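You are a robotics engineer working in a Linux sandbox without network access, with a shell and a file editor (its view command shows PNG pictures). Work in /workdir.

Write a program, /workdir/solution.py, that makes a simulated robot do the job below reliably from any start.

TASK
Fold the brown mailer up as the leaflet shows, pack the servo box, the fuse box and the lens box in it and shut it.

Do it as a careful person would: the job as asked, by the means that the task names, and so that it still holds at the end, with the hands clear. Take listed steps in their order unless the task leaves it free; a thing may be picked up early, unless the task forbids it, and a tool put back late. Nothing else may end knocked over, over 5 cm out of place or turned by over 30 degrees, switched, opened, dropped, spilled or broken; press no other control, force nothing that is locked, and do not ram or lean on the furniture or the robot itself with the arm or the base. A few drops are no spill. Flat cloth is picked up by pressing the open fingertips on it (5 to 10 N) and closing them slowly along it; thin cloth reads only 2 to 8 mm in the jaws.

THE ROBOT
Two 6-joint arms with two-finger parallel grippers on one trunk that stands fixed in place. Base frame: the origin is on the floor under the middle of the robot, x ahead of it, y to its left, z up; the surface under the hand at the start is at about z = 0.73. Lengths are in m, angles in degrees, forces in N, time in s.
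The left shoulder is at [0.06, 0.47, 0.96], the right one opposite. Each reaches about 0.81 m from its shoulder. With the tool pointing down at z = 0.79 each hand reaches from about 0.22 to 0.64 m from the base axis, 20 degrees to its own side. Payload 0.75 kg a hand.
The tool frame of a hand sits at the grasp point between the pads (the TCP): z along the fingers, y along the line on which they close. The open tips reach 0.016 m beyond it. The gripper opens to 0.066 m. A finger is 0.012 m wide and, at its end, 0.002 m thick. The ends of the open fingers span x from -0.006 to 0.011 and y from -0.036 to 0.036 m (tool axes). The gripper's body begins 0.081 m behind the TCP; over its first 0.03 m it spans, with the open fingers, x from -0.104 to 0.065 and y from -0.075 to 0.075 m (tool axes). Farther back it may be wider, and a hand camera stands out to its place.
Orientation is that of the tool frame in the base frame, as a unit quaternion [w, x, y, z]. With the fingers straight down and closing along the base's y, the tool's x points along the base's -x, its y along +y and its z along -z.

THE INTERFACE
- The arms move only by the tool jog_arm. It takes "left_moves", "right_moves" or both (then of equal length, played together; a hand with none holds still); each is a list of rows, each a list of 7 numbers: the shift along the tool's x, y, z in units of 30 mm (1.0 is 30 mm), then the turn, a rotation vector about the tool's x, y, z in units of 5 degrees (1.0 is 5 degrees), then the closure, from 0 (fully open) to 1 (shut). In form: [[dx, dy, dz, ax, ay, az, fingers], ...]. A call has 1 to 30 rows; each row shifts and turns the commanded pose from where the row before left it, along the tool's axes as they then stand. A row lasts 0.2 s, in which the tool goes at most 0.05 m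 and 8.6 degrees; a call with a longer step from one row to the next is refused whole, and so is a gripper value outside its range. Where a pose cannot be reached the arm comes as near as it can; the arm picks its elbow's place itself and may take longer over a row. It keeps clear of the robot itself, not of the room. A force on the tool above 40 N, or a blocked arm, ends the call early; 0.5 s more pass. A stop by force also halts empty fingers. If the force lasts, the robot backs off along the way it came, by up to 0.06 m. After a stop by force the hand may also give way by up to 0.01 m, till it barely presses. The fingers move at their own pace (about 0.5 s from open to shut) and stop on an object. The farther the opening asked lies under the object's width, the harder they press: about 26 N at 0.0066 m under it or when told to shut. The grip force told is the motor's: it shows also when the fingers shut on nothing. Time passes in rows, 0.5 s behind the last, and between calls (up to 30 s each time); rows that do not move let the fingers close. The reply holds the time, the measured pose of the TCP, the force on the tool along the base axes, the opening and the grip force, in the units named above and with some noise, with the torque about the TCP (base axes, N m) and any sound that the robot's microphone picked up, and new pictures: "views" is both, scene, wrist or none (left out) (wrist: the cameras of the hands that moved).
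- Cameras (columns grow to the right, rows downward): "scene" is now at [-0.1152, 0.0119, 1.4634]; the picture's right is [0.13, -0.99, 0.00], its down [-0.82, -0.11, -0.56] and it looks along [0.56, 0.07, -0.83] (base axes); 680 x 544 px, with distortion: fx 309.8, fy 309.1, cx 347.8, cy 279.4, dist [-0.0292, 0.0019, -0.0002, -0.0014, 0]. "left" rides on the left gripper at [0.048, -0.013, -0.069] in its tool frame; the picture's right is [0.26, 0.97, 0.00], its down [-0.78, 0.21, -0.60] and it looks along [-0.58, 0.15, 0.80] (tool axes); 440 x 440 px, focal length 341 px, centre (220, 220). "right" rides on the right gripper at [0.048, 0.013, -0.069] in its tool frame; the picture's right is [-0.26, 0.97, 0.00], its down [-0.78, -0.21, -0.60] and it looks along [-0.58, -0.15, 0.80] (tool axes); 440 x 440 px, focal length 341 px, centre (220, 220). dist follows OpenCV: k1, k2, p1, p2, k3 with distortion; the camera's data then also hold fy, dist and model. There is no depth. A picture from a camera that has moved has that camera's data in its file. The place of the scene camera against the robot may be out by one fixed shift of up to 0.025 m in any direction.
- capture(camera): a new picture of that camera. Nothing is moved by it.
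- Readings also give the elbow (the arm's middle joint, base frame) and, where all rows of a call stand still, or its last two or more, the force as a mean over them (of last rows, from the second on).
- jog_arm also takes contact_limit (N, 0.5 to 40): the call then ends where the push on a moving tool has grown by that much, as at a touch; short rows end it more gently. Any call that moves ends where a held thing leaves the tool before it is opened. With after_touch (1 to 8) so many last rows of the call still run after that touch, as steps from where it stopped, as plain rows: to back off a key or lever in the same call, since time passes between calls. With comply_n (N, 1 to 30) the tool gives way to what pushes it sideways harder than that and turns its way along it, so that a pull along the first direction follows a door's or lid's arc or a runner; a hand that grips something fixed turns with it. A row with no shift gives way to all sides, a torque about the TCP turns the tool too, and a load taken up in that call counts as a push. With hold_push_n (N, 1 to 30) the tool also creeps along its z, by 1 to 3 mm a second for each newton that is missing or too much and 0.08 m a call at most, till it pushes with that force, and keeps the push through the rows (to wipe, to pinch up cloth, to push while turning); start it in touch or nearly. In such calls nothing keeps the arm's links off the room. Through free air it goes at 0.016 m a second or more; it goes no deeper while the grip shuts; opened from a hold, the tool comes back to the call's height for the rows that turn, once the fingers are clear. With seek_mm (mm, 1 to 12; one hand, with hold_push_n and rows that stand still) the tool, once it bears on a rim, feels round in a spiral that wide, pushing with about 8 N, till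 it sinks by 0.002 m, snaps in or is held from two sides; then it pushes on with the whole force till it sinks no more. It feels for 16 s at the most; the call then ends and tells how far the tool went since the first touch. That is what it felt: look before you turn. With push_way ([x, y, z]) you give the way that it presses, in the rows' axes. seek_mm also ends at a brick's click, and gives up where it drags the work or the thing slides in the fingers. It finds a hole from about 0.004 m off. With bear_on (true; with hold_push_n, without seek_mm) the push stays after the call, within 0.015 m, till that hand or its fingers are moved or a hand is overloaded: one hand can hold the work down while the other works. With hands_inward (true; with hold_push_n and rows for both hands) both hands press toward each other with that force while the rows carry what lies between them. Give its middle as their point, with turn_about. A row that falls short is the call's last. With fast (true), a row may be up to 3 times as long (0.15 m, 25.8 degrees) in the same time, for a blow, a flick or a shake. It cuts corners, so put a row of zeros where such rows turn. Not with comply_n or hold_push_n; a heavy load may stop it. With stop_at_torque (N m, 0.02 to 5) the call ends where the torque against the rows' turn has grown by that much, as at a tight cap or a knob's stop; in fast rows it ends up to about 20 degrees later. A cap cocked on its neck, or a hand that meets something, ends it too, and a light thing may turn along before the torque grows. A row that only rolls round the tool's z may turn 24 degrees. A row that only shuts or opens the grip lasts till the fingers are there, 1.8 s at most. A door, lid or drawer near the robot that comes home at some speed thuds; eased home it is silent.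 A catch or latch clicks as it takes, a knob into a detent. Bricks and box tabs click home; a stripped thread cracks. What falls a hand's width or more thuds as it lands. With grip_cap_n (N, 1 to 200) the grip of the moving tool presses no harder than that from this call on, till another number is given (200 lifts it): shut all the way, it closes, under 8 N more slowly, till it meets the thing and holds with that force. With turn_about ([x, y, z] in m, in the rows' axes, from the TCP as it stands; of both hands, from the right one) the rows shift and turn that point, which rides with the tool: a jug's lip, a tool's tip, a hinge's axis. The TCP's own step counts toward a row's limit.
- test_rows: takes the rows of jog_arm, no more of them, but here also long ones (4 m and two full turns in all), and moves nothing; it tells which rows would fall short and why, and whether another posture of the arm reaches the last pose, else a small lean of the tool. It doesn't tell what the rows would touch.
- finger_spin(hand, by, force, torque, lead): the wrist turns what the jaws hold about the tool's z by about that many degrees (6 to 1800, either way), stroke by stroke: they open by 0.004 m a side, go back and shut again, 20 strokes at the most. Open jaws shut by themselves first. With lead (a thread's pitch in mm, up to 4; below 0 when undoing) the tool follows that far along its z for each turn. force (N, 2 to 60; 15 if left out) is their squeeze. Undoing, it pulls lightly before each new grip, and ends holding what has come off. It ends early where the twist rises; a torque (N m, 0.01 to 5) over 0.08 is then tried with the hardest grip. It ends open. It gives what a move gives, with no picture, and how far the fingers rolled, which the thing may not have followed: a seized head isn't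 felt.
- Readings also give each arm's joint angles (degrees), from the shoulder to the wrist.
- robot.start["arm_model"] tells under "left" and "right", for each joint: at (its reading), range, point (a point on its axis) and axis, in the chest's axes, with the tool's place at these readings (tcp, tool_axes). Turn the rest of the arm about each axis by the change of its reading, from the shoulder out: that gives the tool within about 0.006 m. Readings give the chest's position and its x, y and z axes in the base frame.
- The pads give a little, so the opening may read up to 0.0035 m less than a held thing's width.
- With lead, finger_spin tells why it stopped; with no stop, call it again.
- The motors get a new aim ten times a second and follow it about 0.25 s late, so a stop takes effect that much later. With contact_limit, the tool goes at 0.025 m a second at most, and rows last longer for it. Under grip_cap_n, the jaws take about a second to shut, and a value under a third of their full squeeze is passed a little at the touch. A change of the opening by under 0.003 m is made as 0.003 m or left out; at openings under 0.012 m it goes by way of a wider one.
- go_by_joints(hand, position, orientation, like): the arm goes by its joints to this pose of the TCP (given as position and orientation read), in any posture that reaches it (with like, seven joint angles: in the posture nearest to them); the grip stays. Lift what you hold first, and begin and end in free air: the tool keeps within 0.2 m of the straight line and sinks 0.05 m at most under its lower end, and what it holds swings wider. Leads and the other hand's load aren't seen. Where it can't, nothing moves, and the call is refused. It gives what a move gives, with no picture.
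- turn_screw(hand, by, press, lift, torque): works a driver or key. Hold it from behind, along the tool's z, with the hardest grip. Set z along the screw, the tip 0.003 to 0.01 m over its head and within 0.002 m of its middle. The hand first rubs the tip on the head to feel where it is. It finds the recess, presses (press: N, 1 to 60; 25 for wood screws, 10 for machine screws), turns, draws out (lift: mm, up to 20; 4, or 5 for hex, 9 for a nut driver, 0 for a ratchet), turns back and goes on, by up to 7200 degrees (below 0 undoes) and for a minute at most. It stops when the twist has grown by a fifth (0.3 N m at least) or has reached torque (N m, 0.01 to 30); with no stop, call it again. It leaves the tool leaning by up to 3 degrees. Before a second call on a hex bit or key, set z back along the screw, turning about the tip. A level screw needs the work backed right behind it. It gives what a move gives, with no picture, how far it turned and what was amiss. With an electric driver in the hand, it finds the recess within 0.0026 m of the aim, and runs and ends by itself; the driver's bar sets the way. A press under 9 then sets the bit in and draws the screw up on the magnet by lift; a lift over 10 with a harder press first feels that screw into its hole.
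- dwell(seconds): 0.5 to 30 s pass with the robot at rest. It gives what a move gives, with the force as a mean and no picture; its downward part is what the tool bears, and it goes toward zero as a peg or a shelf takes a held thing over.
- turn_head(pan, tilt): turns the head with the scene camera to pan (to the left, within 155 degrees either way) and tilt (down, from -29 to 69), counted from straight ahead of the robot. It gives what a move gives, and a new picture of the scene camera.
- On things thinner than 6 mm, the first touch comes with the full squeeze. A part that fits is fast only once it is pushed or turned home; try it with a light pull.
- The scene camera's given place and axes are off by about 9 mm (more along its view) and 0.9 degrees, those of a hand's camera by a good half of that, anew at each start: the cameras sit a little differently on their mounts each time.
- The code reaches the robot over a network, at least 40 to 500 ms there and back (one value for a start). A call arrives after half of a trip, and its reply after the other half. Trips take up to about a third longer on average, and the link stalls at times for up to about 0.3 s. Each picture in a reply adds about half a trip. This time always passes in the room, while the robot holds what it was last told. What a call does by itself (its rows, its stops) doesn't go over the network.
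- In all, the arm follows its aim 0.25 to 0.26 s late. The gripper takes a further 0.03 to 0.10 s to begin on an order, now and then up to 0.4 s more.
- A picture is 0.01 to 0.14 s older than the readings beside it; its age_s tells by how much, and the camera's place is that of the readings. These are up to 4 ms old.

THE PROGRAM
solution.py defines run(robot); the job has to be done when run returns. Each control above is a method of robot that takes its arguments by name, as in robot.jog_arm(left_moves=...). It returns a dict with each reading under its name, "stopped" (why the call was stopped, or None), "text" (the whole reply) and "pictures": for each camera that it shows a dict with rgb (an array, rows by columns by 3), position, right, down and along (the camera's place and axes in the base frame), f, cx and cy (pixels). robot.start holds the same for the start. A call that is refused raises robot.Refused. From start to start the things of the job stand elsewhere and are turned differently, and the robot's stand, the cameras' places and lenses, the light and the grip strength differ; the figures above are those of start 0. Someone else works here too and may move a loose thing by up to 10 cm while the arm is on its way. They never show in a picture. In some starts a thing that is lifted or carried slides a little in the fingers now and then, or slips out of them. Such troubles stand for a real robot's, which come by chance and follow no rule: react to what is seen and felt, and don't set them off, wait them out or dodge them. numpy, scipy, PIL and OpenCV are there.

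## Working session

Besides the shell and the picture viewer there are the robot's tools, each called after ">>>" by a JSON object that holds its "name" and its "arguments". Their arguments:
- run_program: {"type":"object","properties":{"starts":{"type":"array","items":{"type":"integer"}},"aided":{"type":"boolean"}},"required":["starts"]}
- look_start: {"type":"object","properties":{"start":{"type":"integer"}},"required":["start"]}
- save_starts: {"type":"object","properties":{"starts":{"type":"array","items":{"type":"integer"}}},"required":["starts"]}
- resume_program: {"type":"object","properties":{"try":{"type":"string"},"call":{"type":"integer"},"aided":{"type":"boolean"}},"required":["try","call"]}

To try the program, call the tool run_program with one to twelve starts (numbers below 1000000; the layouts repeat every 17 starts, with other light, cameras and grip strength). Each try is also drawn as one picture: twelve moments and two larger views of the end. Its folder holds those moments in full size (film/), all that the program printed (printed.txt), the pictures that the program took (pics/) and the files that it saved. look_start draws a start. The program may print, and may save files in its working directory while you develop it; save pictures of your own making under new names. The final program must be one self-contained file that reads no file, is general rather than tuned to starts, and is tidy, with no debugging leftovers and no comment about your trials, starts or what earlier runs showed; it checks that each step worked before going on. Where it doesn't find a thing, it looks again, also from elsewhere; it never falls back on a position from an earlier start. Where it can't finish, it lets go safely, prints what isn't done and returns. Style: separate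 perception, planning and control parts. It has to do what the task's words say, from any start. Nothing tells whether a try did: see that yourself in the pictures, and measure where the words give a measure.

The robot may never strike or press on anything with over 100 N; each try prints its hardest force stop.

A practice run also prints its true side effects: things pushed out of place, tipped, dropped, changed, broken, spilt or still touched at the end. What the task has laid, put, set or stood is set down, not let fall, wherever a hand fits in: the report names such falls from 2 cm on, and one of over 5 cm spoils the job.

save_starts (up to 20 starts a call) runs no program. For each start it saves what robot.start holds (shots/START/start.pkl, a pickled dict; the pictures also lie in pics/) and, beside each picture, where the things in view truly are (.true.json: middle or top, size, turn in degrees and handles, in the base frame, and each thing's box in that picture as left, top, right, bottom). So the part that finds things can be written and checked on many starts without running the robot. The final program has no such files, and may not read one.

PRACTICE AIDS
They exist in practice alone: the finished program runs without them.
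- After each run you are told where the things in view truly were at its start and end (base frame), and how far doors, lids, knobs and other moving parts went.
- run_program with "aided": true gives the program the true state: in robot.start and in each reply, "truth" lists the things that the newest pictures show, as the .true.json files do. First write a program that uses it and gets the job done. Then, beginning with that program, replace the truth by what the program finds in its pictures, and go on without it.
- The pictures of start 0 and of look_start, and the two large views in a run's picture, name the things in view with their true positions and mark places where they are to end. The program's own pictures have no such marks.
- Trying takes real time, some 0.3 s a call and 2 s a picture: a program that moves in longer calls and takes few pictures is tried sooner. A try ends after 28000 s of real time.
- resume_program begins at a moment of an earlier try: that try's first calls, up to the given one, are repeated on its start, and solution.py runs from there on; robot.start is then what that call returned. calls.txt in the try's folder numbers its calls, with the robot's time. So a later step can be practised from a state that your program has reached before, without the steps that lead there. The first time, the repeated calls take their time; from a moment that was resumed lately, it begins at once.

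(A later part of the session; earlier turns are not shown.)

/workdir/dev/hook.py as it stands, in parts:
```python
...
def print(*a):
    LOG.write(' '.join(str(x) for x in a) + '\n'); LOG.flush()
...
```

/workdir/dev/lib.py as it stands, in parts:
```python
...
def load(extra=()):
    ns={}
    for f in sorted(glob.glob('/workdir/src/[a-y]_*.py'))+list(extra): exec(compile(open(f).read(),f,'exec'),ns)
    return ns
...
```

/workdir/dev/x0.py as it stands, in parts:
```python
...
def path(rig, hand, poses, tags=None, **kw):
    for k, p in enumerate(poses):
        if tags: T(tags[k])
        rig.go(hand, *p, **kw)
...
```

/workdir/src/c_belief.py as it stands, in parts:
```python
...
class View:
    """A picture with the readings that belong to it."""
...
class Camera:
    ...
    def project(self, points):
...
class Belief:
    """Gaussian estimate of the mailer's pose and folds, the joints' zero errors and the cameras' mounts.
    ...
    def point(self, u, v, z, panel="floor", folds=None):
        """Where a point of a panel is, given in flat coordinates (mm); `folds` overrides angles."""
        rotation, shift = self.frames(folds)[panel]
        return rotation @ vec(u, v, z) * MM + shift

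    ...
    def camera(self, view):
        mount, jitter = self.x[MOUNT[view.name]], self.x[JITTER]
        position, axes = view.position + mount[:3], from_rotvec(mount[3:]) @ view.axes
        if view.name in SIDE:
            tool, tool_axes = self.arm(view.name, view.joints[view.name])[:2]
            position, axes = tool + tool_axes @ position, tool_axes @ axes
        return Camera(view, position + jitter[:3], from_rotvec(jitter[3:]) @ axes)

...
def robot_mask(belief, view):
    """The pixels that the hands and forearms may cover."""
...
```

>>> {"name": "run_program", "arguments": {"starts": [0,1,2,3,5,6,7,8], "aided": true}}

```text
start 0: the program ran to its end; ended at 95 s after 40 calls; force stops 0; side effects: none; picture: runs/077_start0/film.png
truly, at the start (base frame, m): brown mailer middle [0.343, 0.106, 0.731], turned -91.0 degrees; servo box middle [0.516, -0.097, 0.739], turned -16.0 degrees; brown mailer inside top [0.347, 0.106, 0.733], turned -91.0 degrees; fuse box middle [0.496, 0.279, 0.739], turned 172.0 degrees; lens box middle [0.447, 0.362, 0.739], turned -115.0 degrees; brown mailer left inner wall middle [0.345, 0.294, 0.731], turned to 0.0 degrees (shut 90.0, open 0.0); brown mailer left wall top middle [0.345, 0.262, 0.731], turned to 0.0 degrees (shut 90.0, open 0.0); brown mailer left outer wall middle [0.344, 0.229, 0.731], turned to -0.0 degrees (shut 90.0, open 0.0); brown mailer left back ear middle [0.429, 0.22, 0.731], turned to 0.0 degrees (shut 90.0, open 0.0); brown mailer left front ear middle [0.26, 0.222, 0.731], turned to -0.0 degrees (shut 90.0, open 0.0); brown mailer left lid wing middle [0.515, 0.207, 0.731], turned to 0.0 degrees (shut 90.0, open 0.0); measuring glass middle [0.405, 0.48,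 0.763], turned -70.0 degrees; brown mailer back wall middle [0.429, 0.105, 0.731], turned to -0.0 degrees (shut 90.0, open 0.0); brown mailer right front ear middle [0.256, -0.008, 0.731], turned to -0.0 degrees (shut 90.0, open 0.0); brown mailer right outer wall middle [0.341, -0.017, 0.731], turned to -0.0 degrees (shut 90.0, open 0.0); brown mailer right wall top middle [0.34, -0.05, 0.731], turned to 0.0 degrees (shut 90.0, open 0.0)
truly, at the end (base frame, m): brown mailer middle [0.343, 0.106, 0.731], turned -91.0 degrees; servo box middle [0.516, -0.097, 0.739], turned -16.0 degrees; brown mailer inside top [0.347, 0.106, 0.733], turned -91.0 degrees; fuse box middle [0.496, 0.279, 0.739], turned 172.0 degrees; lens box middle [0.447, 0.362, 0.739], turned -115.0 degrees; measuring glass middle [0.405, 0.48, 0.763], turned -70.0 degrees; brown mailer left inner wall middle [0.345, 0.294, 0.731], turned to 0.0 degrees (shut 90.0, open 0.0); hopper cover middle [0.3, 0.545, 0.742], turned -90.0 degrees; brown mailer left wall top middle [0.345, 0.262, 0.731], turned to 0.0 degrees (shut 90.0, open 0.0); brown mailer left front ear middle [0.26, 0.222, 0.731], turned to -0.0 degrees (shut 90.0, open 0.0); brown mailer left outer wall middle [0.344, 0.229, 0.731], turned to -0.0 degrees (shut 90.0, open 0.0); brown mailer left back ear middle [0.429, 0.22, 0.731], turned to 0.0 degrees (shut 90.0, open 0.0); glass cradle middle [0.51, 0.485, 0.742], turned -90.0 degrees; clamp knob middle [0.28, 0.665, 0.741], turned -90.0 degrees; swing arm middle [0.359, 0.662, 0.741], turned -96.0 degrees; brown mailer front wall middle [0.257, 0.107, 0.731], turned to 0.0 degrees (shut 90.0, open 0.0)
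truly, parts that move: brown mailer left inner wall turns from 90 (shut) to 0 (open) degrees: 0 at the start, 0 to 0 on the way, 0 at the end; brown mailer left wall top turns from 90 (shut) to 0 (open) degrees: 0 at the start, 0 to 0 on the way, 0 at the end; brown mailer left outer wall turns from 90 (shut) to 0 (open) degrees: -0 at the start, -0 to -0 on the way, -0 at the end; brown mailer left back ear turns from 90 (shut) to 0 (open) degrees: 0 at the start, 0 to 0 on the way, 0 at the end; brown mailer left front ear turns from 90 (shut) to 0 (open) degrees: -0 at the start, -0 to -0 on the way, -0 at the end; brown mailer left lid wing turns from 90 (shut) to 0 (open) degrees: 0 at the start, 0 to 0 on the way, 0 at the end; brown mailer back wall turns from 90 (shut) to 0 (open) degrees: -0 at the start, -0 to -0 on the way, -0 at the end; brown mailer right front ear turns from 90 (shut) to 0 (open) degrees: -0 at the start, -0 to -0 on the way, -0 at the end

start 1: the program ran to its end; ended at 85 s after 40 calls; force stops 0; side effects: none; picture: runs/077_start1/film.png
truly, at the start (base frame, m): brown mailer middle [0.271, 0.008, 0.731], turned -80.0 degrees; servo box middle [0.427, -0.268, 0.739], turned 32.0 degrees; brown mailer inside top [0.275, 0.009, 0.733], turned -80.0 degrees; fuse box middle [0.395, 0.26, 0.739], turned 176.0 degrees; lens box middle [0.242, 0.288, 0.739], turned 130.0 degrees; brown mailer right back ear middle [0.373, -0.091, 0.731], turned to 0.0 degrees (shut 90.0, open 0.0); brown mailer right outer wall middle [0.291, -0.113, 0.731], turned to -0.0 degrees (shut 90.0, open 0.0); brown mailer right wall top middle [0.297, -0.146, 0.731], turned to 0.0 degrees (shut 90.0, open 0.0); brown mailer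 right inner wall middle [0.302, -0.178, 0.731], turned to 0.0 degrees (shut 90.0, open 0.0); brown mailer back wall middle [0.356, 0.022, 0.731], turned to -0.0 degrees (shut 90.0, open 0.0); brown mailer right lid wing middle [0.457, -0.066, 0.731], turned to 0.0 degrees (shut 90.0, open 0.0); brown mailer right front ear middle [0.206, -0.119, 0.731], turned to -0.0 degrees (shut 90.0, open 0.0); measuring glass middle [0.355, 0.38, 0.763], turned -70.0 degrees; brown mailer lid middle [0.439, 0.036, 0.731], turned to -0.0 degrees (shut 90.0, open 0.0); glass cradle middle [0.46, 0.385, 0.742], turned -90.0 degrees; brown mailer left lid wing middle [0.423, 0.139, 0.731], turned to 0.0 degrees (shut 90.0, open 0.0)
truly, at the end (base frame, m): brown mailer middle [0.271, 0.008, 0.731], turned -80.0 degrees; servo box middle [0.427, -0.268, 0.739], turned 32.0 degrees; brown mailer inside top [0.275, 0.009, 0.733], turned -80.0 degrees; fuse box middle [0.395, 0.26, 0.739], turned 176.0 degrees; lens box middle [0.242, 0.288, 0.739], turned 130.0 degrees; measuring glass middle [0.355, 0.38, 0.763], turned -70.0 degrees; hopper cover middle [0.25, 0.445, 0.742], turned -90.0 degrees; clamp knob middle [0.23, 0.565, 0.741], turned -90.0 degrees; swing arm middle [0.309, 0.562, 0.741], turned -96.0 degrees; glass cradle middle [0.46, 0.385, 0.742], turned -90.0 degrees; brown mailer left inner wall middle [0.24, 0.193, 0.731], turned to 0.0 degrees (shut 90.0, open 0.0); stand base middle [0.44, 0.555, 0.741], turned -90.0 degrees; brown mailer right inner wall middle [0.302, -0.178, 0.731], turned to 0.0 degrees (shut 90.0, open 0.0); brown mailer left wall top middle [0.245, 0.162, 0.731], turned to 0.0 degrees (shut 90.0, open 0.0); brown mailer right wall top middle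 [0.297, -0.146, 0.731], turned to 0.0 degrees (shut 90.0, open 0.0); brown mailer left outer wall middle [0.25, 0.129, 0.731], turned to -0.0 degrees (shut 90.0, open 0.0)
truly, parts that move: brown mailer right back ear turns from 90 (shut) to 0 (open) degrees: 0 at the start, 0 to 0 on the way, 0 at the end; brown mailer right outer wall turns from 90 (shut) to 0 (open) degrees: -0 at the start, -0 to -0 on the way, -0 at the end; brown mailer right wall top turns from 90 (shut) to 0 (open) degrees: 0 at the start, 0 to 0 on the way, 0 at the end; brown mailer right inner wall turns from 90 (shut) to 0 (open) degrees: 0 at the start, 0 to 0 on the way, 0 at the end; brown mailer back wall turns from 90 (shut) to 0 (open) degrees: -0 at the start, -0 to -0 on the way, -0 at the end; brown mailer right lid wing turns from 90 (shut) to 0 (open) degrees: 0 at the start, 0 to 0 on the way, 0 at the end; brown mailer right front ear turns from 90 (shut) to 0 (open) degrees: -0 at the start, -0 to -0 on the way, -0 at the end; brown mailer lid turns from 90 (shut) to 0 (open) degrees: -0 at the start, -0 to -0 on the way, -0 at the end

start 2: the program ran to its end; ended at 101 s after 42 calls; force stops 0; side effects: none; picture: runs/077_start2/film.png
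truly, at the start (base frame, m): brown mailer middle [0.318, -0.034, 0.731], turned -114.0 degrees; servo box middle [0.349, -0.276, 0.739], turned 32.0 degrees; brown mailer inside top [0.322, -0.036, 0.733], turned -114.0 degrees; fuse box middle [0.408, 0.239, 0.739], turned 119.0 degrees; lens box middle [0.269, 0.169, 0.739], turned 66.0 degrees; brown mailer left front ear middle [0.288, 0.105, 0.731], turned to -0.0 degrees (shut 90.0, open 0.0); brown mailer left wall top middle [0.382, 0.108, 0.731], turned to 0.0 degrees (shut 90.0, open 0.0); brown mailer left inner wall middle [0.395, 0.138, 0.731], turned to 0.0 degrees (shut 90.0, open 0.0); brown mailer left outer wall middle [0.368, 0.078, 0.731], turned to -0.0 degrees (shut 90.0, open 0.0); brown mailer right back ear middle [0.349, -0.174, 0.731], turned to 0.0 degrees (shut 90.0, open 0.0); brown mailer right outer wall middle [0.269, -0.147, 0.731], turned to -0.0 degrees (shut 90.0, open 0.0); brown mailer back wall middle [0.397, -0.069, 0.731], turned to -0.0 degrees (shut 90.0, open 0.0); brown mailer right wall top middle [0.255, -0.177, 0.731], turned to 0.0 degrees (shut 90.0, open 0.0); brown mailer left back ear middle [0.442, 0.036, 0.731], turned to 0.0 degrees (shut 90.0, open 0.0); brown mailer front wall middle [0.24, 0.0, 0.731], turned to 0.0 degrees (shut 90.0, open 0.0); brown mailer right inner wall middle [0.242, -0.206, 0.731], turned to 0.0 degrees (shut 90.0, open 0.0)
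truly, at the end (base frame, m): brown mailer middle [0.318, -0.034, 0.731], turned -114.0 degrees; servo box middle [0.349, -0.276, 0.739], turned 32.0 degrees; brown mailer inside top [0.322, -0.036, 0.733], turned -114.0 degrees; fuse box middle [0.408, 0.239, 0.739], turned 119.0 degrees; lens box middle [0.269, 0.169, 0.739], turned 66.0 degrees; measuring glass middle [0.355, 0.38, 0.763], turned -70.0 degrees; hopper cover middle [0.25, 0.445, 0.742], turned -90.0 degrees; clamp knob middle [0.23, 0.565, 0.741], turned -90.0 degrees; swing arm middle [0.309, 0.562, 0.741], turned -96.0 degrees; glass cradle middle [0.46, 0.385, 0.742], turned -90.0 degrees; brown mailer right inner wall middle [0.242, -0.206, 0.731], turned to 0.0 degrees (shut 90.0, open 0.0); brown mailer right wall top middle [0.255, -0.177, 0.731], turned to 0.0 degrees (shut 90.0, open 0.0); stand base middle [0.44, 0.555, 0.741], turned -90.0 degrees; brown mailer right back ear middle [0.349, -0.174, 0.731], turned to 0.0 degrees (shut 90.0, open 0.0); brown mailer right outer wall middle [0.269, -0.147, 0.731], turned to -0.0 degrees (shut 90.0, open 0.0); brown mailer right lid wing middle [0.433, -0.199, 0.731], turned to 0.0 degrees (shut 90.0, open 0.0)
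truly, parts that move: brown mailer left front ear turns from 90 (shut) to 0 (open) degrees: -0 at the start, -0 to -0 on the way, -0 at the end; brown mailer left wall top turns from 90 (shut) to 0 (open) degrees: 0 at the start, 0 to 0 on the way, 0 at the end; brown mailer left inner wall turns from 90 (shut) to 0 (open) degrees: 0 at the start, 0 to 0 on the way, 0 at the end; brown mailer left outer wall turns from 90 (shut) to 0 (open) degrees: -0 at the start, -0 to -0 on the way, -0 at the end; brown mailer right back ear turns from 90 (shut) to 0 (open) degrees: 0 at the start, 0 to 0 on the way, 0 at the end; brown mailer right outer wall turns from 90 (shut) to 0 (open) degrees: -0 at the start, -0 to -0 on the way, -0 at the end; brown mailer back wall turns from 90 (shut) to 0 (open) degrees: -0 at the start, -0 to -0 on the way, -0 at the end; brown mailer right wall top turns from 90 (shut) to 0 (open) degrees: 0 at the start, 0 to 0 on the way, 0 at the end

start 3: the program ran to its end; ended at 44 s after 16 calls; force stops 0; side effects: bs stopper tipped; bs stopper was pushed out of place; bs hopper is still touched; picture: runs/077_start3/film.png
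truly, at the start (base frame, m): brown mailer middle [0.277, 0.036, 0.731], turned -106.0 degrees; servo box middle [0.373, -0.202, 0.739], turned -158.0 degrees; brown mailer inside top [0.281, 0.035, 0.733], turned -106.0 degrees; fuse box middle [0.292, 0.298, 0.739], turned -170.0 degrees; lens box middle [0.476, 0.29, 0.739], turned 120.0 degrees; brown mailer left inner wall middle [0.329, 0.217, 0.731], turned to 0.0 degrees (shut 90.0, open 0.0); brown mailer left wall top middle [0.32, 0.186, 0.731], turned to 0.0 degrees (shut 90.0, open 0.0); brown mailer left outer wall middle [0.311, 0.155, 0.731], turned to -0.0 degrees (shut 90.0, open 0.0); brown mailer left back ear middle [0.39, 0.124, 0.731], turned to 0.0 degrees (shut 90.0, open 0.0); measuring glass middle [0.355, 0.43, 0.763], turned -70.0 degrees; brown mailer left front ear middle [0.227, 0.17, 0.731], turned to -0.0 degrees (shut 90.0, open 0.0); brown mailer right outer wall middle [0.243, -0.082, 0.731], turned to -0.0 degrees (shut 90.0, open 0.0); brown mailer right back ear middle [0.327, -0.097, 0.731], turned to 0.0 degrees (shut 90.0, open 0.0); brown mailer left lid wing middle [0.47, 0.089, 0.731], turned to 0.0 degrees (shut 90.0, open 0.0); glass cradle middle [0.46, 0.435, 0.742], turned -90.0 degrees; brown mailer back wall middle [0.36, 0.013, 0.731], turned to -0.0 degrees (shut 90.0, open 0.0)
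truly, at the end (base frame, m): brown mailer middle [0.277, 0.036, 0.731], turned -106.0 degrees; servo box middle [0.373, -0.202, 0.739], turned -158.0 degrees; brown mailer inside top [0.281, 0.035, 0.733], turned -106.0 degrees; fuse box middle [0.292, 0.298, 0.739], turned -170.0 degrees; lens box middle [0.476, 0.29, 0.739], turned 120.0 degrees; bean hopper middle [0.432, 0.787, 0.78], turned -86.0 degrees; stopper rod middle [0.376, 0.7, 0.739], turned -62.0 degrees; swing arm middle [0.309, 0.612, 0.741], turned -96.0 degrees; stand base middle [0.44, 0.605, 0.741], turned -90.0 degrees; clamp knob middle [0.23, 0.615, 0.741], turned -90.0 degrees; bean stand leaflet middle [0.649, 0.605, 0.863], turned -90.0 degrees; hopper cover middle [0.25, 0.495, 0.742], turned -90.0 degrees; brown mailer right inner wall middle [0.225, -0.145, 0.731], turned to 0.0 degrees (shut 90.0, open 0.0); measuring glass middle [0.355, 0.43, 0.763], turned -70.0 degrees; brown mailer right wall top middle [0.234, -0.113, 0.731], turned to 0.0 degrees (shut 90.0, open 0.0); glass cradle middle [0.46, 0.435, 0.742], turned -90.0 degrees
truly, parts that move: brown mailer left inner wall turns from 90 (shut) to 0 (open) degrees: 0 at the start, 0 to 0 on the way, 0 at the end; brown mailer left wall top turns from 90 (shut) to 0 (open) degrees: 0 at the start, 0 to 0 on the way, 0 at the end; brown mailer left outer wall turns from 90 (shut) to 0 (open) degrees: -0 at the start, -0 to -0 on the way, -0 at the end; brown mailer left back ear turns from 90 (shut) to 0 (open) degrees: 0 at the start, 0 to 0 on the way, 0 at the end; brown mailer left front ear turns from 90 (shut) to 0 (open) degrees: -0 at the start, -0 to -0 on the way, -0 at the end; brown mailer right outer wall turns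 from 90 (shut) to 0 (open) degrees: -0 at the start, -0 to -0 on the way, -0 at the end; brown mailer right back ear turns from 90 (shut) to 0 (open) degrees: 0 at the start, 0 to 0 on the way, 0 at the end; brown mailer left lid wing turns from 90 (shut) to 0 (open) degrees: 0 at the start, 0 to 0 on the way, 0 at the end
FAILED

start 5: the program ran to its end; ended at 78 s after 37 calls; force stops 0; side effects: none; picture: runs/077_start5/film.png
truly, at the start (base frame, m): brown mailer middle [0.323, 0.058, 0.731], turned -111.0 degrees; servo box middle [0.375, -0.202, 0.739], turned 12.0 degrees; brown mailer inside top [0.326, 0.056, 0.733], turned -111.0 degrees; fuse box middle [0.525, 0.35, 0.739], turned 27.0 degrees; lens box middle [0.577, 0.161, 0.739], turned -147.0 degrees; measuring glass middle [0.405, 0.43, 0.763], turned -70.0 degrees; brown mailer left inner wall middle [0.39, 0.233, 0.731], turned to 0.0 degrees (shut 90.0, open 0.0); glass cradle middle [0.51, 0.435, 0.742], turned -90.0 degrees; brown mailer left wall top middle [0.378, 0.203, 0.731], turned to 0.0 degrees (shut 90.0, open 0.0); brown mailer right outer wall middle [0.279, -0.057, 0.731], turned to -0.0 degrees (shut 90.0, open 0.0); brown mailer left outer wall middle [0.367, 0.172, 0.731], turned to -0.0 degrees (shut 90.0, open 0.0); brown mailer right wall top middle [0.267, -0.088, 0.731], turned to 0.0 degrees (shut 90.0, open 0.0); brown mailer right front ear middle [0.202, -0.019, 0.731], turned to -0.0 degrees (shut 90.0, open 0.0); brown mailer left back ear middle [0.443, 0.134, 0.731], turned to 0.0 degrees (shut 90.0, open 0.0); brown mailer right inner wall middle [0.255, -0.118, 0.731], turned to 0.0 degrees (shut 90.0, open 0.0); brown mailer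 right back ear middle [0.36, -0.08, 0.731], turned to 0.0 degrees (shut 90.0, open 0.0)
truly, at the end (base frame, m): brown mailer middle [0.323, 0.058, 0.731], turned -111.0 degrees; servo box middle [0.375, -0.202, 0.739], turned 12.0 degrees; brown mailer inside top [0.326, 0.056, 0.733], turned -111.0 degrees; fuse box middle [0.525, 0.35, 0.739], turned 27.0 degrees; lens box middle [0.577, 0.161, 0.739], turned -147.0 degrees; hopper cover middle [0.3, 0.495, 0.742], turned -90.0 degrees; measuring glass middle [0.405, 0.43, 0.763], turned -70.0 degrees; clamp knob middle [0.28, 0.615, 0.741], turned -90.0 degrees; brown mailer left front ear middle [0.285, 0.195, 0.731], turned to -0.0 degrees (shut 90.0, open 0.0); brown mailer left inner wall middle [0.39, 0.233, 0.731], turned to 0.0 degrees (shut 90.0, open 0.0); brown mailer left wall top middle [0.378, 0.203, 0.731], turned to 0.0 degrees (shut 90.0, open 0.0); swing arm middle [0.359, 0.612, 0.741], turned -96.0 degrees; glass cradle middle [0.51, 0.435, 0.742], turned -90.0 degrees; brown mailer left outer wall middle [0.367, 0.172, 0.731], turned to -0.0 degrees (shut 90.0, open 0.0); brown mailer right inner wall middle [0.255, -0.118, 0.731], turned to 0.0 degrees (shut 90.0, open 0.0); stand base middle [0.49, 0.605, 0.741], turned -90.0 degrees
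truly, parts that move: brown mailer left inner wall turns from 90 (shut) to 0 (open) degrees: 0 at the start, 0 to 0 on the way, 0 at the end; brown mailer left wall top turns from 90 (shut) to 0 (open) degrees: 0 at the start, 0 to 0 on the way, 0 at the end; brown mailer right outer wall turns from 90 (shut) to 0 (open) degrees: -0 at the start, -0 to -0 on the way, -0 at the end; brown mailer left outer wall turns from 90 (shut) to 0 (open) degrees: -0 at the start, -0 to -0 on the way, -0 at the end; brown mailer right wall top turns from 90 (shut) to 0 (open) degrees: 0 at the start, 0 to 0 on the way, 0 at the end; brown mailer right front ear turns from 90 (shut) to 0 (open) degrees: -0 at the start, -0 to -0 on the way, -0 at the end; brown mailer left back ear turns from 90 (shut) to 0 (open) degrees: 0 at the start, 0 to 0 on the way, 0 at the end; brown mailer right inner wall turns from 90 (shut) to 0 (open) degrees: 0 at the start, 0 to 0 on the way, 0 at the end

start 6: the program ran to its end; ended at 84 s after 40 calls; force stops 0; side effects: none; picture: runs/077_start6/film.png
truly, at the start (base frame, m): brown mailer middle [0.344, 0.061, 0.731], turned -100.0 degrees; servo box middle [0.464, -0.163, 0.739], turned 73.0 degrees; brown mailer inside top [0.348, 0.061, 0.733], turned -100.0 degrees; fuse box middle [0.3, 0.353, 0.739], turned -173.0 degrees; lens box middle [0.423, 0.326, 0.739], turned 26.0 degrees; measuring glass middle [0.405, 0.43, 0.763], turned -70.0 degrees; brown mailer right outer wall middle [0.322, -0.06, 0.731], turned to -0.0 degrees (shut 90.0, open 0.0); brown mailer right front ear middle [0.241, -0.037, 0.731], turned to -0.0 degrees (shut 90.0, open 0.0); brown mailer right wall top middle [0.317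, -0.092, 0.731], turned to 0.0 degrees (shut 90.0, open 0.0); brown mailer right inner wall middle [0.311, -0.124, 0.731], turned to 0.0 degrees (shut 90.0, open 0.0); hopper cover middle [0.3, 0.495, 0.742], turned -90.0 degrees; brown mailer left inner wall middle [0.377, 0.247, 0.731], turned to 0.0 degrees (shut 90.0, open 0.0); brown mailer right back ear middle [0.407, -0.067, 0.731], turned to 0.0 degrees (shut 90.0, open 0.0); brown mailer left wall top middle [0.371, 0.215, 0.731], turned to 0.0 degrees (shut 90.0, open 0.0); brown mailer front wall middle [0.26, 0.076, 0.731], turned to 0.0 degrees (shut 90.0, open 0.0); glass cradle middle [0.51, 0.435, 0.742], turned -90.0 degrees
truly, at the end (base frame, m): brown mailer middle [0.344, 0.061, 0.731], turned -100.0 degrees; servo box middle [0.464, -0.163, 0.739], turned 73.0 degrees; brown mailer inside top [0.348, 0.061, 0.733], turned -100.0 degrees; fuse box middle [0.3, 0.353, 0.739], turned -173.0 degrees; lens box middle [0.423, 0.326, 0.739], turned 26.0 degrees; measuring glass middle [0.405, 0.43, 0.763], turned -70.0 degrees; hopper cover middle [0.3, 0.495, 0.742], turned -90.0 degrees; brown mailer left inner wall middle [0.377, 0.247, 0.731], turned to 0.0 degrees (shut 90.0, open 0.0); brown mailer left front ear middle [0.281, 0.189, 0.731], turned to -0.0 degrees (shut 90.0, open 0.0); brown mailer left wall top middle [0.371, 0.215, 0.731], turned to 0.0 degrees (shut 90.0, open 0.0); clamp knob middle [0.28, 0.615, 0.741], turned -90.0 degrees; brown mailer left outer wall middle [0.366, 0.182, 0.731], turned to -0.0 degrees (shut 90.0, open 0.0); swing arm middle [0.359, 0.612, 0.741], turned -96.0 degrees; glass cradle middle [0.51, 0.435, 0.742], turned -90.0 degrees; brown mailer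 right inner wall middle [0.311, -0.124, 0.731], turned to 0.0 degrees (shut 90.0, open 0.0); brown mailer left back ear middle [0.448, 0.16, 0.731], turned to 0.0 degrees (shut 90.0, open 0.0)
truly, parts that move: brown mailer right outer wall turns from 90 (shut) to 0 (open) degrees: -0 at the start, -0 to -0 on the way, -0 at the end; brown mailer right front ear turns from 90 (shut) to 0 (open) degrees: -0 at the start, -0 to -0 on the way, -0 at the end; brown mailer right wall top turns from 90 (shut) to 0 (open) degrees: 0 at the start, 0 to 0 on the way, 0 at the end; brown mailer right inner wall turns from 90 (shut) to 0 (open) degrees: 0 at the start, 0 to 0 on the way, 0 at the end; brown mailer left inner wall turns from 90 (shut) to 0 (open) degrees: 0 at the start, 0 to 0 on the way, 0 at the end; brown mailer right back ear turns from 90 (shut) to 0 (open) degrees: 0 at the start, 0 to 0 on the way, 0 at the end; brown mailer left wall top turns from 90 (shut) to 0 (open) degrees: 0 at the start, 0 to 0 on the way, 0 at the end; brown mailer front wall turns from 90 (shut) to 0 (open) degrees: 0 at the start, 0 to 0 on the way, 0 at the end

start 7: the program ran to its end; ended at 96 s after 40 calls; force stops 0; side effects: none; picture: runs/077_start7/film.png
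truly, at the start (base frame, m): brown mailer middle [0.347, -0.014, 0.731], turned -53.0 degrees; servo box middle [0.503, -0.252, 0.739], turned 179.0 degrees; brown mailer inside top [0.35, -0.012, 0.733], turned -53.0 degrees; fuse box middle [0.31, 0.279, 0.739], turned 149.0 degrees; lens box middle [0.314, 0.212, 0.739], turned -167.0 degrees; brown mailer left back ear middle [0.346, 0.129, 0.731], turned to 0.0 degrees (shut 90.0, open 0.0); brown mailer left wall top middle [0.254, 0.111, 0.731], turned to 0.0 degrees (shut 90.0, open 0.0); brown mailer left outer wall middle [0.273, 0.085, 0.731], turned to -0.0 degrees (shut 90.0, open 0.0); brown mailer left inner wall middle [0.234, 0.137, 0.731], turned to 0.0 degrees (shut 90.0, open 0.0); brown mailer left lid wing middle [0.422, 0.172, 0.731], turned to 0.0 degrees (shut 90.0, open 0.0); brown mailer front wall middle [0.278, -0.065, 0.731], turned to 0.0 degrees (shut 90.0, open 0.0); brown mailer back wall middle [0.416, 0.038, 0.731], turned to -0.0 degrees (shut 90.0, open 0.0); measuring glass middle [0.405, 0.33, 0.763], turned -70.0 degrees; brown mailer left front ear middle [0.21, 0.027, 0.731], turned to -0.0 degrees (shut 90.0, open 0.0); brown mailer lid middle [0.483, 0.088, 0.731], turned to -0.0 degrees (shut 90.0, open 0.0); brown mailer right front ear middle [0.348, -0.157, 0.731], turned to -0.0 degrees (shut 90.0, open 0.0)
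truly, at the end (base frame, m): brown mailer middle [0.347, -0.014, 0.731], turned -53.0 degrees; servo box middle [0.503, -0.252, 0.739], turned 179.0 degrees; brown mailer inside top [0.35, -0.012, 0.733], turned -53.0 degrees; fuse box middle [0.31, 0.279, 0.739], turned 149.0 degrees; lens box middle [0.314, 0.212, 0.739], turned -167.0 degrees; hopper cover middle [0.3, 0.395, 0.742], turned -90.0 degrees; clamp knob middle [0.28, 0.515, 0.741], turned -90.0 degrees; measuring glass middle [0.405, 0.33, 0.763], turned -70.0 degrees; swing arm middle [0.359, 0.512, 0.741], turned -96.0 degrees; stand base middle [0.49, 0.505, 0.741], turned -90.0 degrees; glass cradle middle [0.51, 0.335, 0.742], turned -90.0 degrees; brown mailer right front ear middle [0.348, -0.157, 0.731], turned to -0.0 degrees (shut 90.0, open 0.0); brown mailer left inner wall middle [0.234, 0.137, 0.731], turned to 0.0 degrees (shut 90.0, open 0.0); brown mailer left lid wing middle [0.422, 0.172, 0.731], turned to 0.0 degrees (shut 90.0, open 0.0); brown mailer left back ear middle [0.346, 0.129, 0.731], turned to 0.0 degrees (shut 90.0, open 0.0); stopper rod middle [0.408, 0.69, 0.806], turned -90.0 degrees
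truly, parts that move: brown mailer left back ear turns from 90 (shut) to 0 (open) degrees: 0 at the start, 0 to 0 on the way, 0 at the end; brown mailer left wall top turns from 90 (shut) to 0 (open) degrees: 0 at the start, 0 to 0 on the way, 0 at the end; brown mailer left outer wall turns from 90 (shut) to 0 (open) degrees: -0 at the start, -0 to -0 on the way, -0 at the end; brown mailer left inner wall turns from 90 (shut) to 0 (open) degrees: 0 at the start, 0 to 0 on the way, 0 at the end; brown mailer left lid wing turns from 90 (shut) to 0 (open) degrees: 0 at the start, 0 to 0 on the way, 0 at the end; brown mailer front wall turns from 90 (shut) to 0 (open) degrees: 0 at the start, 0 to 0 on the way, 0 at the end; brown mailer back wall turns from 90 (shut) to 0 (open) degrees: -0 at the start, -0 to -0 on the way, -0 at the end; brown mailer left front ear turns from 90 (shut) to 0 (open) degrees: -0 at the start, -0 to -0 on the way, -0 at the end

start 8: the program ran to its end; ended at 82 s after 40 calls; force stops 0; side effects: none; picture: runs/077_start8/film.png
truly, at the start (base frame, m): brown mailer middle [0.274, 0.084, 0.731], turned -102.0 degrees; servo box middle [0.353, -0.118, 0.739], turned 12.0 degrees; brown mailer inside top [0.278, 0.083, 0.733], turned -102.0 degrees; fuse box middle [0.417, 0.324, 0.739], turned -114.0 degrees; lens box middle [0.312, 0.39, 0.739], turned 62.0 degrees; brown mailer right outer wall middle [0.25, -0.037, 0.731], turned to -0.0 degrees (shut 90.0, open 0.0); brown mailer right back ear middle [0.334, -0.046, 0.731], turned to 0.0 degrees (shut 90.0, open 0.0); brown mailer back wall middle [0.359, 0.066, 0.731], turned to -0.0 degrees (shut 90.0, open 0.0); brown mailer right wall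 top middle [0.243, -0.069, 0.731], turned to 0.0 degrees (shut 90.0, open 0.0); brown mailer right inner wall middle [0.236, -0.101, 0.731], turned to 0.0 degrees (shut 90.0, open 0.0); brown mailer right lid wing middle [0.421, -0.053, 0.731], turned to 0.0 degrees (shut 90.0, open 0.0); brown mailer lid middle [0.441, 0.049, 0.731], turned to -0.0 degrees (shut 90.0, open 0.0); brown mailer left outer wall middle [0.299, 0.204, 0.731], turned to -0.0 degrees (shut 90.0, open 0.0); brown mailer left back ear middle [0.381, 0.179, 0.731], turned to 0.0 degrees (shut 90.0, open 0.0); measuring glass middle [0.305, 0.48, 0.763], turned -70.0 degrees; brown mailer left front ear middle [0.215, 0.213, 0.731], turned to -0.0 degrees (shut 90.0, open 0.0)
truly, at the end (base frame, m): brown mailer middle [0.274, 0.084, 0.731], turned -102.0 degrees; servo box middle [0.353, -0.118, 0.739], turned 12.0 degrees; brown mailer inside top [0.278, 0.083, 0.733], turned -102.0 degrees; fuse box middle [0.417, 0.324, 0.739], turned -114.0 degrees; lens box middle [0.312, 0.39, 0.739], turned 62.0 degrees; measuring glass middle [0.305, 0.48, 0.763], turned -70.0 degrees; brown mailer left inner wall middle [0.313, 0.268, 0.731], turned to 0.0 degrees (shut 90.0, open 0.0); hopper cover middle [0.2, 0.545, 0.742], turned -90.0 degrees; glass cradle middle [0.41, 0.485, 0.742], turned -90.0 degrees; brown mailer left wall top middle [0.306, 0.236, 0.731], turned to 0.0 degrees (shut 90.0, open 0.0); brown mailer left front ear middle [0.215, 0.213, 0.731], turned to -0.0 degrees (shut 90.0, open 0.0); brown mailer left outer wall middle [0.299, 0.204, 0.731], turned to -0.0 degrees (shut 90.0, open 0.0); brown mailer left back ear middle [0.381, 0.179, 0.731], turned to 0.0 degrees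 (shut 90.0, open 0.0); swing arm middle [0.259, 0.662, 0.741], turned -96.0 degrees; clamp knob middle [0.18, 0.665, 0.741], turned -90.0 degrees; stand base middle [0.39, 0.655, 0.741], turned -90.0 degrees
truly, parts that move: brown mailer right outer wall turns from 90 (shut) to 0 (open) degrees: -0 at the start, -0 to -0 on the way, -0 at the end; brown mailer right back ear turns from 90 (shut) to 0 (open) degrees: 0 at the start, 0 to 0 on the way, 0 at the end; brown mailer back wall turns from 90 (shut) to 0 (open) degrees: -0 at the start, -0 to -0 on the way, -0 at the end; brown mailer right wall top turns from 90 (shut) to 0 (open) degrees: 0 at the start, 0 to 0 on the way, 0 at the end; brown mailer right inner wall turns from 90 (shut) to 0 (open) degrees: 0 at the start, 0 to 0 on the way, 0 at the end; brown mailer right lid wing turns from 90 (shut) to 0 (open) degrees: 0 at the start, 0 to 0 on the way, 0 at the end; brown mailer lid turns from 90 (shut) to 0 (open) degrees: -0 at the start, -0 to -0 on the way, -0 at the end; brown mailer left outer wall turns from 90 (shut) to 0 (open) degrees: -0 at the start, -0 to -0 on the way, -0 at the end
```

```bash
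cd /workdir; for d in $(ls -d runs/* | tail -8); do echo $d $(grep -v '^#\|near' $d/log.txt | tr '\n' '|' | sed 's/left/L/g;s/right/R/g;s/(0, 0) //g' | cut -c1-520); done
```

```text
runs/077_start0 scene 0.85 266 0.97 4.5,10.5,0.3|L 104 0.94 -0.3,-7.0,0.1|L 98 0.94 -2.2,-6.0,0.3|L 203 0.95 -6.4,-6.0,0.3|L 198 0.95 -6.4,-6.0,0.3|L 160 0.93 -7.1,-4.6,0.3|L (0, 10) 117 0.94 -6.6,-3.8,0.3|R (0, -10) 102 0.94 -5.3,-2.3,0.5|R 102 0.94 -5.3,-1.6,0.5|R 226 0.95 -4.5,0.2,0.6|R 203 0.95 -4.4,0.2,0.6|R 167 0.96 -5.3,-0.1,0.5|R (0, 10) 114 0.91 -5.2,-0.0,0.5|scene 284 0.97 -5.2,-0.0,0.5|
runs/077_start1 scene 0.61 202 0.68 -5.0,7.2,-0.7|L 115 0.94 5.4,1.8,-0.7|L 122 0.95 1.7,0.0,-0.6|L (0, 10) 181 0.88 2.3,0.9,-0.7|L 215 0.97 1.6,1.5,-0.7|L 125 0.92 1.2,2.0,-0.7|L (0, 10) 127 0.91 0.8,2.3,-0.7|R 101 0.89 4.4,3.8,-0.3|R 88 0.9 4.7,4.6,-0.3|R 173 0.88 5.5,4.7,-0.2|R 190 0.93 6.4,4.2,-0.0|R 148 0.9 5.8,3.4,-0.1|R (0, 10) 115 0.86 6.1,3.3,-0.0|scene 219 0.68 6.1,3.3,-0.0|
runs/077_start2 scene 0.82 209 0.77 4.3,6.8,0.1|L (0, -10) 100 0.91 4.9,1.8,0.1|L 73 0.88 2.1,-2.9,0.1|L 142 0.95 4.7,-1.2,-0.1|L 198 0.91 5.3,0.7,-0.1|L 146 0.88 3.3,1.9,-0.1|L (0, 10) 133 0.9 3.5,1.6,-0.1|R 99 0.91 3.1,1.2,-0.1|R 115 0.88 4.9,1.9,0.1|R 191 0.89 6.9,1.9,0.5|R 204 0.94 6.7,1.8,0.5|R 107 0.94 6.6,2.0,0.4|R (0, 10) 113 0.94 6.9,2.2,0.4|scene 234 0.77 6.9,2.2,0.4|
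runs/077_start3 scene 0.08 23 0.3 257.1,663.3,148.1|L 14 0.12 257.1,663.3,148.1|L 5 0.1 257.1,663.3,148.1|L 0 0.0 257.1,663.3,148.1|L 8 0.09 257.1,663.3,148.1|L 0 0.0 257.1,663.3,148.1|Traceback (most recent call last):| File "solution.py", line 957, in run| try: main(rig, extra)| ~~~~^^^^^^^^^^^^| File "solution.py", line 1004, in main| rig.go(h, *rig.swing(h, p), hold=2)| ~~~~~~^^^^^^^^^^^^^^^^^^^^^^^^^^^^^| File "solution.py", line 727, in go| return self.move({hand: poses}, **options)| ~~~~~~~~
runs/077_start5 scene 0.82 226 0.79 -1.6,8.2,1.4|L 98 0.94 8.5,-2.0,1.0|L 74 0.88 9.7,-1.5,0.9|L 161 0.96 13.0,-0.6,0.8|L 187 0.94 12.6,0.7,0.8|L 173 0.93 10.2,0.8,0.8|L (0, 10) 135 0.9 11.5,1.9,0.8|no hover lens|R 113 0.92 7.5,-0.9,0.2|R 115 0.9 6.7,-0.8,0.1|R 182 0.91 7.8,-0.4,0.2|R 206 0.92 7.9,0.1,0.2|R 109 0.94 7.7,0.3,0.2|R (0, 10) 113 0.91 8.0,0.6,0.2|scene 233 0.78 8.0,0.6,0.2|
runs/077_start6 scene 0.82 245 0.88 3.9,5.6,0.5|L 100 0.94 12.3,13.9,0.6|L 93 0.88 10.2,8.0,0.7|L 176 0.96 9.8,11.2,0.6|L 207 0.97 10.1,13.5,0.6|L 188 0.95 9.6,15.4,0.6|L (0, 10) 132 0.9 9.3,14.7,0.6|R (0, -10) 102 0.94 1.2,8.2,-0.5|R 116 0.95 1.6,8.0,-0.4|R 205 0.88 0.5,7.1,-0.6|R 222 0.96 0.5,7.0,-0.6|R 137 0.94 0.5,6.6,-0.5|R (0, 10) 103 0.93 1.9,6.9,-0.3|scene 259 0.88 1.9,6.9,-0.3|
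runs/077_start7 scene 0.87 236 0.77 5.2,1.0,-0.3|L 130 0.95 4.3,11.8,-0.2|L 104 0.89 4.5,3.2,-0.1|L 172 0.9 2.7,6.0,-0.2|L 193 0.93 2.1,6.8,-0.2|L 100 0.93 1.8,6.5,-0.2|L (0, 10) 111 0.94 1.8,6.1,-0.2|R (0, -10) 115 0.95 0.6,5.2,-0.3|R 74 0.92 1.3,5.5,-0.2|R 135 0.95 3.3,5.9,0.0|R 182 0.94 3.4,5.6,0.1|R 126 0.95 2.2,4.0,-0.1|none|scene 248 0.78 2.2,4.0,-0.1|
runs/077_start8 scene 0.59 170 0.64 9.0,0.0,0.6|L 93 0.94 10.4,3.5,0.5|L 69 0.92 6.3,-1.4,0.7|L 173 0.94 5.1,0.7,0.4|L 181 0.93 5.4,1.6,0.4|L 163 0.96 4.6,3.1,0.4|L (0, 10) 118 0.92 4.3,2.2,0.5|R 116 0.94 0.7,0.2,-0.0|R 114 0.95 -0.5,-0.2,-0.2|R (0, 10) 176 0.84 0.5,-0.4,-0.0|R 216 0.94 0.5,-0.1,-0.0|R 120 0.94 0.6,-0.5,-0.0|R (0, 10) 116 0.91 0.9,-0.6,0.0|scene 184 0.64 0.9,-0.6,0.0|
```

```bash
cd /workdir; cat > /tmp/t.py <<'E'
import sys; sys.path.insert(0,'/workdir/dev')
from fitlib import *
for s in range(17):
    st=pickle.load(open(f'shots/{s}/start.pkl','rb')); T={t['name']:t for t in json.load(open(f'shots/{s}/pics/000_scene.true.json'))['things']}
    out=f'{s:2}'
    for cam in ('scene','left','right'):
        v=View(cam,st); b=Belief(); m=T['brown mailer']; b.x[:3]=*m['centre'][:2],np.radians(m['yaw']+90); c=b.camera(v); mask=robot_mask(b,v)
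        def col(P):
            p=np.round(c.project(P)).astype(int); k=(p>=0).all(1)&(p<v.rgb.shape[1::-1]).all(1); p=p[k]; p=p[mask[p[:,1],p[:,0]]==0]
            if len(p)<3: return '      -      '
            r,g,bl=np.log(np.median(v.smooth[p[:,1],p[:,0]],0)+4); return f'{np.exp(g):3.0f} {r-bl:5.2f} {r-g:5.2f}'
        card=np.array([b.point(u,w,3) for u in range(0,220,10) for w in range(-60,61,20)]); tab=np.array([b.point(u,w*k,0) for u in range(80,260,10) for w in (160,180) for k in (1,-1)])
        out+=f' | {col(card)} / {col(tab)}'
    print(out)
E
python3 /tmp/t.py; cat dev/cal3.py | head -40
```

```text
 0 | 156  0.31  0.12 / 160 -0.13 -0.05 | 152  0.28  0.09 / 166 -0.15 -0.07 | 129  0.32  0.12 / 123 -0.14 -0.06
 1 | 134  0.31  0.11 / 148 -0.10 -0.04 | 138  0.26  0.06 / 153 -0.16 -0.10 | 121  0.32  0.11 / 113 -0.15 -0.07
 2 | 135  0.33  0.10 / 138 -0.07 -0.04 | 116  0.39  0.14 / 120 -0.07 -0.05 | 107  0.36  0.12 / 114 -0.10 -0.06
 3 | 136  0.24  0.06 / 146 -0.17 -0.08 |       -       / 128 -0.16 -0.08 | 103  0.26  0.10 / 110 -0.20 -0.08
 4 | 129  0.40  0.16 / 135 -0.06 -0.03 | 122  0.39  0.15 / 132 -0.08 -0.04 | 124  0.28  0.08 / 112 -0.18 -0.10
 5 | 124  0.32  0.11 / 151 -0.13 -0.08 |       -       / 141 -0.10 -0.05 | 121  0.27  0.08 / 138 -0.20 -0.11
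 6 | 141  0.32  0.11 / 167 -0.12 -0.05 |       -       / 141 -0.09 -0.04 | 114  0.41  0.17 / 123 -0.06 -0.00
 7 | 163  0.34  0.13 / 174  0.01 -0.02 | 124  0.47  0.21 / 134  0.11  0.04 | 145  0.44  0.18 / 162 -0.00  0.01
 8 | 172  0.29  0.10 / 194 -0.16 -0.08 |       -       / 170 -0.04 -0.00 | 137  0.35  0.13 / 147 -0.10 -0.03
 9 | 111  0.36  0.14 / 120 -0.11 -0.05 |       -       / 128 -0.08 -0.04 | 131  0.35  0.13 / 133 -0.14 -0.05
10 | 110  0.44  0.16 / 125 -0.03 -0.02 | 119  0.39  0.13 /       -       | 128  0.40  0.14 / 151 -0.09 -0.06
11 | 156  0.33  0.11 / 166 -0.03 -0.00 |       -       /       -       | 162  0.31  0.08 / 179 -0.15 -0.09
12 | 162  0.37  0.14 / 167 -0.05 -0.02 | 153  0.31  0.10 / 165 -0.14 -0.08 | 143  0.31  0.13 / 145 -0.13 -0.04
13 | 118  0.38  0.14 / 132 -0.02  0.01 | 139  0.36  0.15 / 163 -0.07 -0.02 | 110  0.41  0.15 / 122 -0.05 -0.02
14 | 114  0.37  0.13 / 142 -0.07 -0.05 |       -       /       -       | 117  0.38  0.14 / 127 -0.09 -0.05
15 | 159  0.27  0.13 / 166 -0.12 -0.03 | 184  0.34  0.14 / 180 -0.08 -0.03 | 128  0.29  0.11 / 133 -0.12 -0.05
16 | 137  0.50  0.19 / 152  0.06  0.03 | 125  0.42  0.16 / 157 -0.05 -0.03 | 107  0.54  0.24 / 110  0.06  0.06
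import sys; sys.path.insert(0,'dev')
from cal1 import *
from scipy.optimize import least_squares
exec(open('dev/lib0.py').read().replace("LOG=open('log.txt','w')","").replace("def print","def _p")); exec(open('dev/kin0.py').read())
H,_=pickle.load(open('/tmp/fs.pkl','rb')); H=H*[1.002,1.003]
import os
if not os.path.exists('/tmp/fs2.pkl'): pickle.dump({r:fitall('runs/015_start%d'%r,H) for r in(4,6)},open('/tmp/fs2.pkl','wb'))
D=pickle.load(open('/tmp/fs2.pkl','rb'))
def frames(h,q):
    A=_rz(q[0]); e=SH[h]+A@V(UP*np.sin(q[1]+UPA),0,UP*np.cos(q[1]+UPA)); B=A@_ry(q[1]+q[2]-np.pi/2); w=e+FORE*B[:,0]; C=B@_rx(q[3]); Dd=C@_ry(q[4])
    return [SH[h],SH[h],e,w,w,w],[V(0,0,1),A[:,1],A[:,1],B[:,0],C[:,1],Dd[:,0]]
def grav(h,q):
    o,a=frames(h,q); p,R=fk(h,q)
    ms=[(0.79,(o[1]+o[2])/2+0.3*(o[2]-o[1])/2,1),(0.32+0.41,o[2]+0.6*(o[3]-o[2]),2),(0.115+0.42+0.17,p+R@V(0.005,0,-0.12),5)]
    return np.array([sum(a[j]@np.cross(c-o[j],V(0,0,-9.81*m)) for m,c,k in ms if k>=j) for j in range(6)])
for run in D:
  for h in('left','right'):
    fs=[f for f in D[run] if f['h']==h and f['ok'].sum()>70 and np.median(abs(f['r']))<0.5]
    prev=None
    for f in fs:
        r=f['reply']; p,R=np.array(r[h+'_position']),q2R(r[h+'_orientation']); f['q']=ik(h,p,R,near=joints(h,r)); c,C=cam(f['p']); f['mc']=R.T@(c-p); f['mR']=Rot.from_matrix(R.T@C).as_matrix(); f['g']=grav(h,f['q'])
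    def model(a,f):
        p,R=fk(h,f['q']+a[:6]+a[12:18]*f['g']); p=p+a[21:24]
        o,A=Mframe(f['M']); o=o+V(a[18],a[19],0); A=_rz(a[20])@A
        return A.T@(p+R@(f['mc']+a[6:9])-o),A.T@R@Rot.from_rotvec(a[9:12]).as_matrix()@f['mR']
    def tiperr(a,f):
        c,R=model(a,f); t=f['mR'].T@(V(0,0,0.016)-f['mc']); return (f['c']+f['R']@t)-(c+R@t)
    for name,sg in (('none',np.full(24,1e-9)),('offs',np.r_[[0.05]*6,[0.005]*3,[0.02]*3,[1e-9]*6,0.001,0.001,0.01,[1e-9]*3]),('flex',np.r_[[0.05]*6,[0.005]*3,[0.02]*3,1e-9,0.01,0.02,0.1,0.1,1e-9,0.001,0.001,0.01,[1e-9]*3])):
        def res(x):
            a=x*sg; out=[x]
            for f in fs:
                c,R=model(a,f); d=np.r_[f['c']-c,Rot.from_matrix(f['R']@R.T).as_rotvec()]
                out.append(np.linalg.cholesky(np.linalg.inv(np.linalg.inv(f['H'])+np.diag([0.0005**2]*3+[0.002**2]*3))).T@d)
            return np.concatenate(out)
        s=least_squares(res,np.zeros(24),loss='soft_l1',f_scale=2); a=s.x*sg; E=np.array([tiperr(a,f) for f in fs])*1000
        print(run,h,len(fs),name,'chi',np.sqrt(np.mean(s.fun**2)).round(2),'tip mean',E.mean(0).round(1),'sd',E.std(0).round(1))
        if name!='none': print('    dq',np.degrees(a[:6]).round(1),'mount',(1000*a[6:9]).round(1),np.degrees(a[9:12]).round(1),'k',np.degrees(a[13:17]).round(2),'M',(a[18:20]*1000).round(1),np.degrees(a[20]).round(2))
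```

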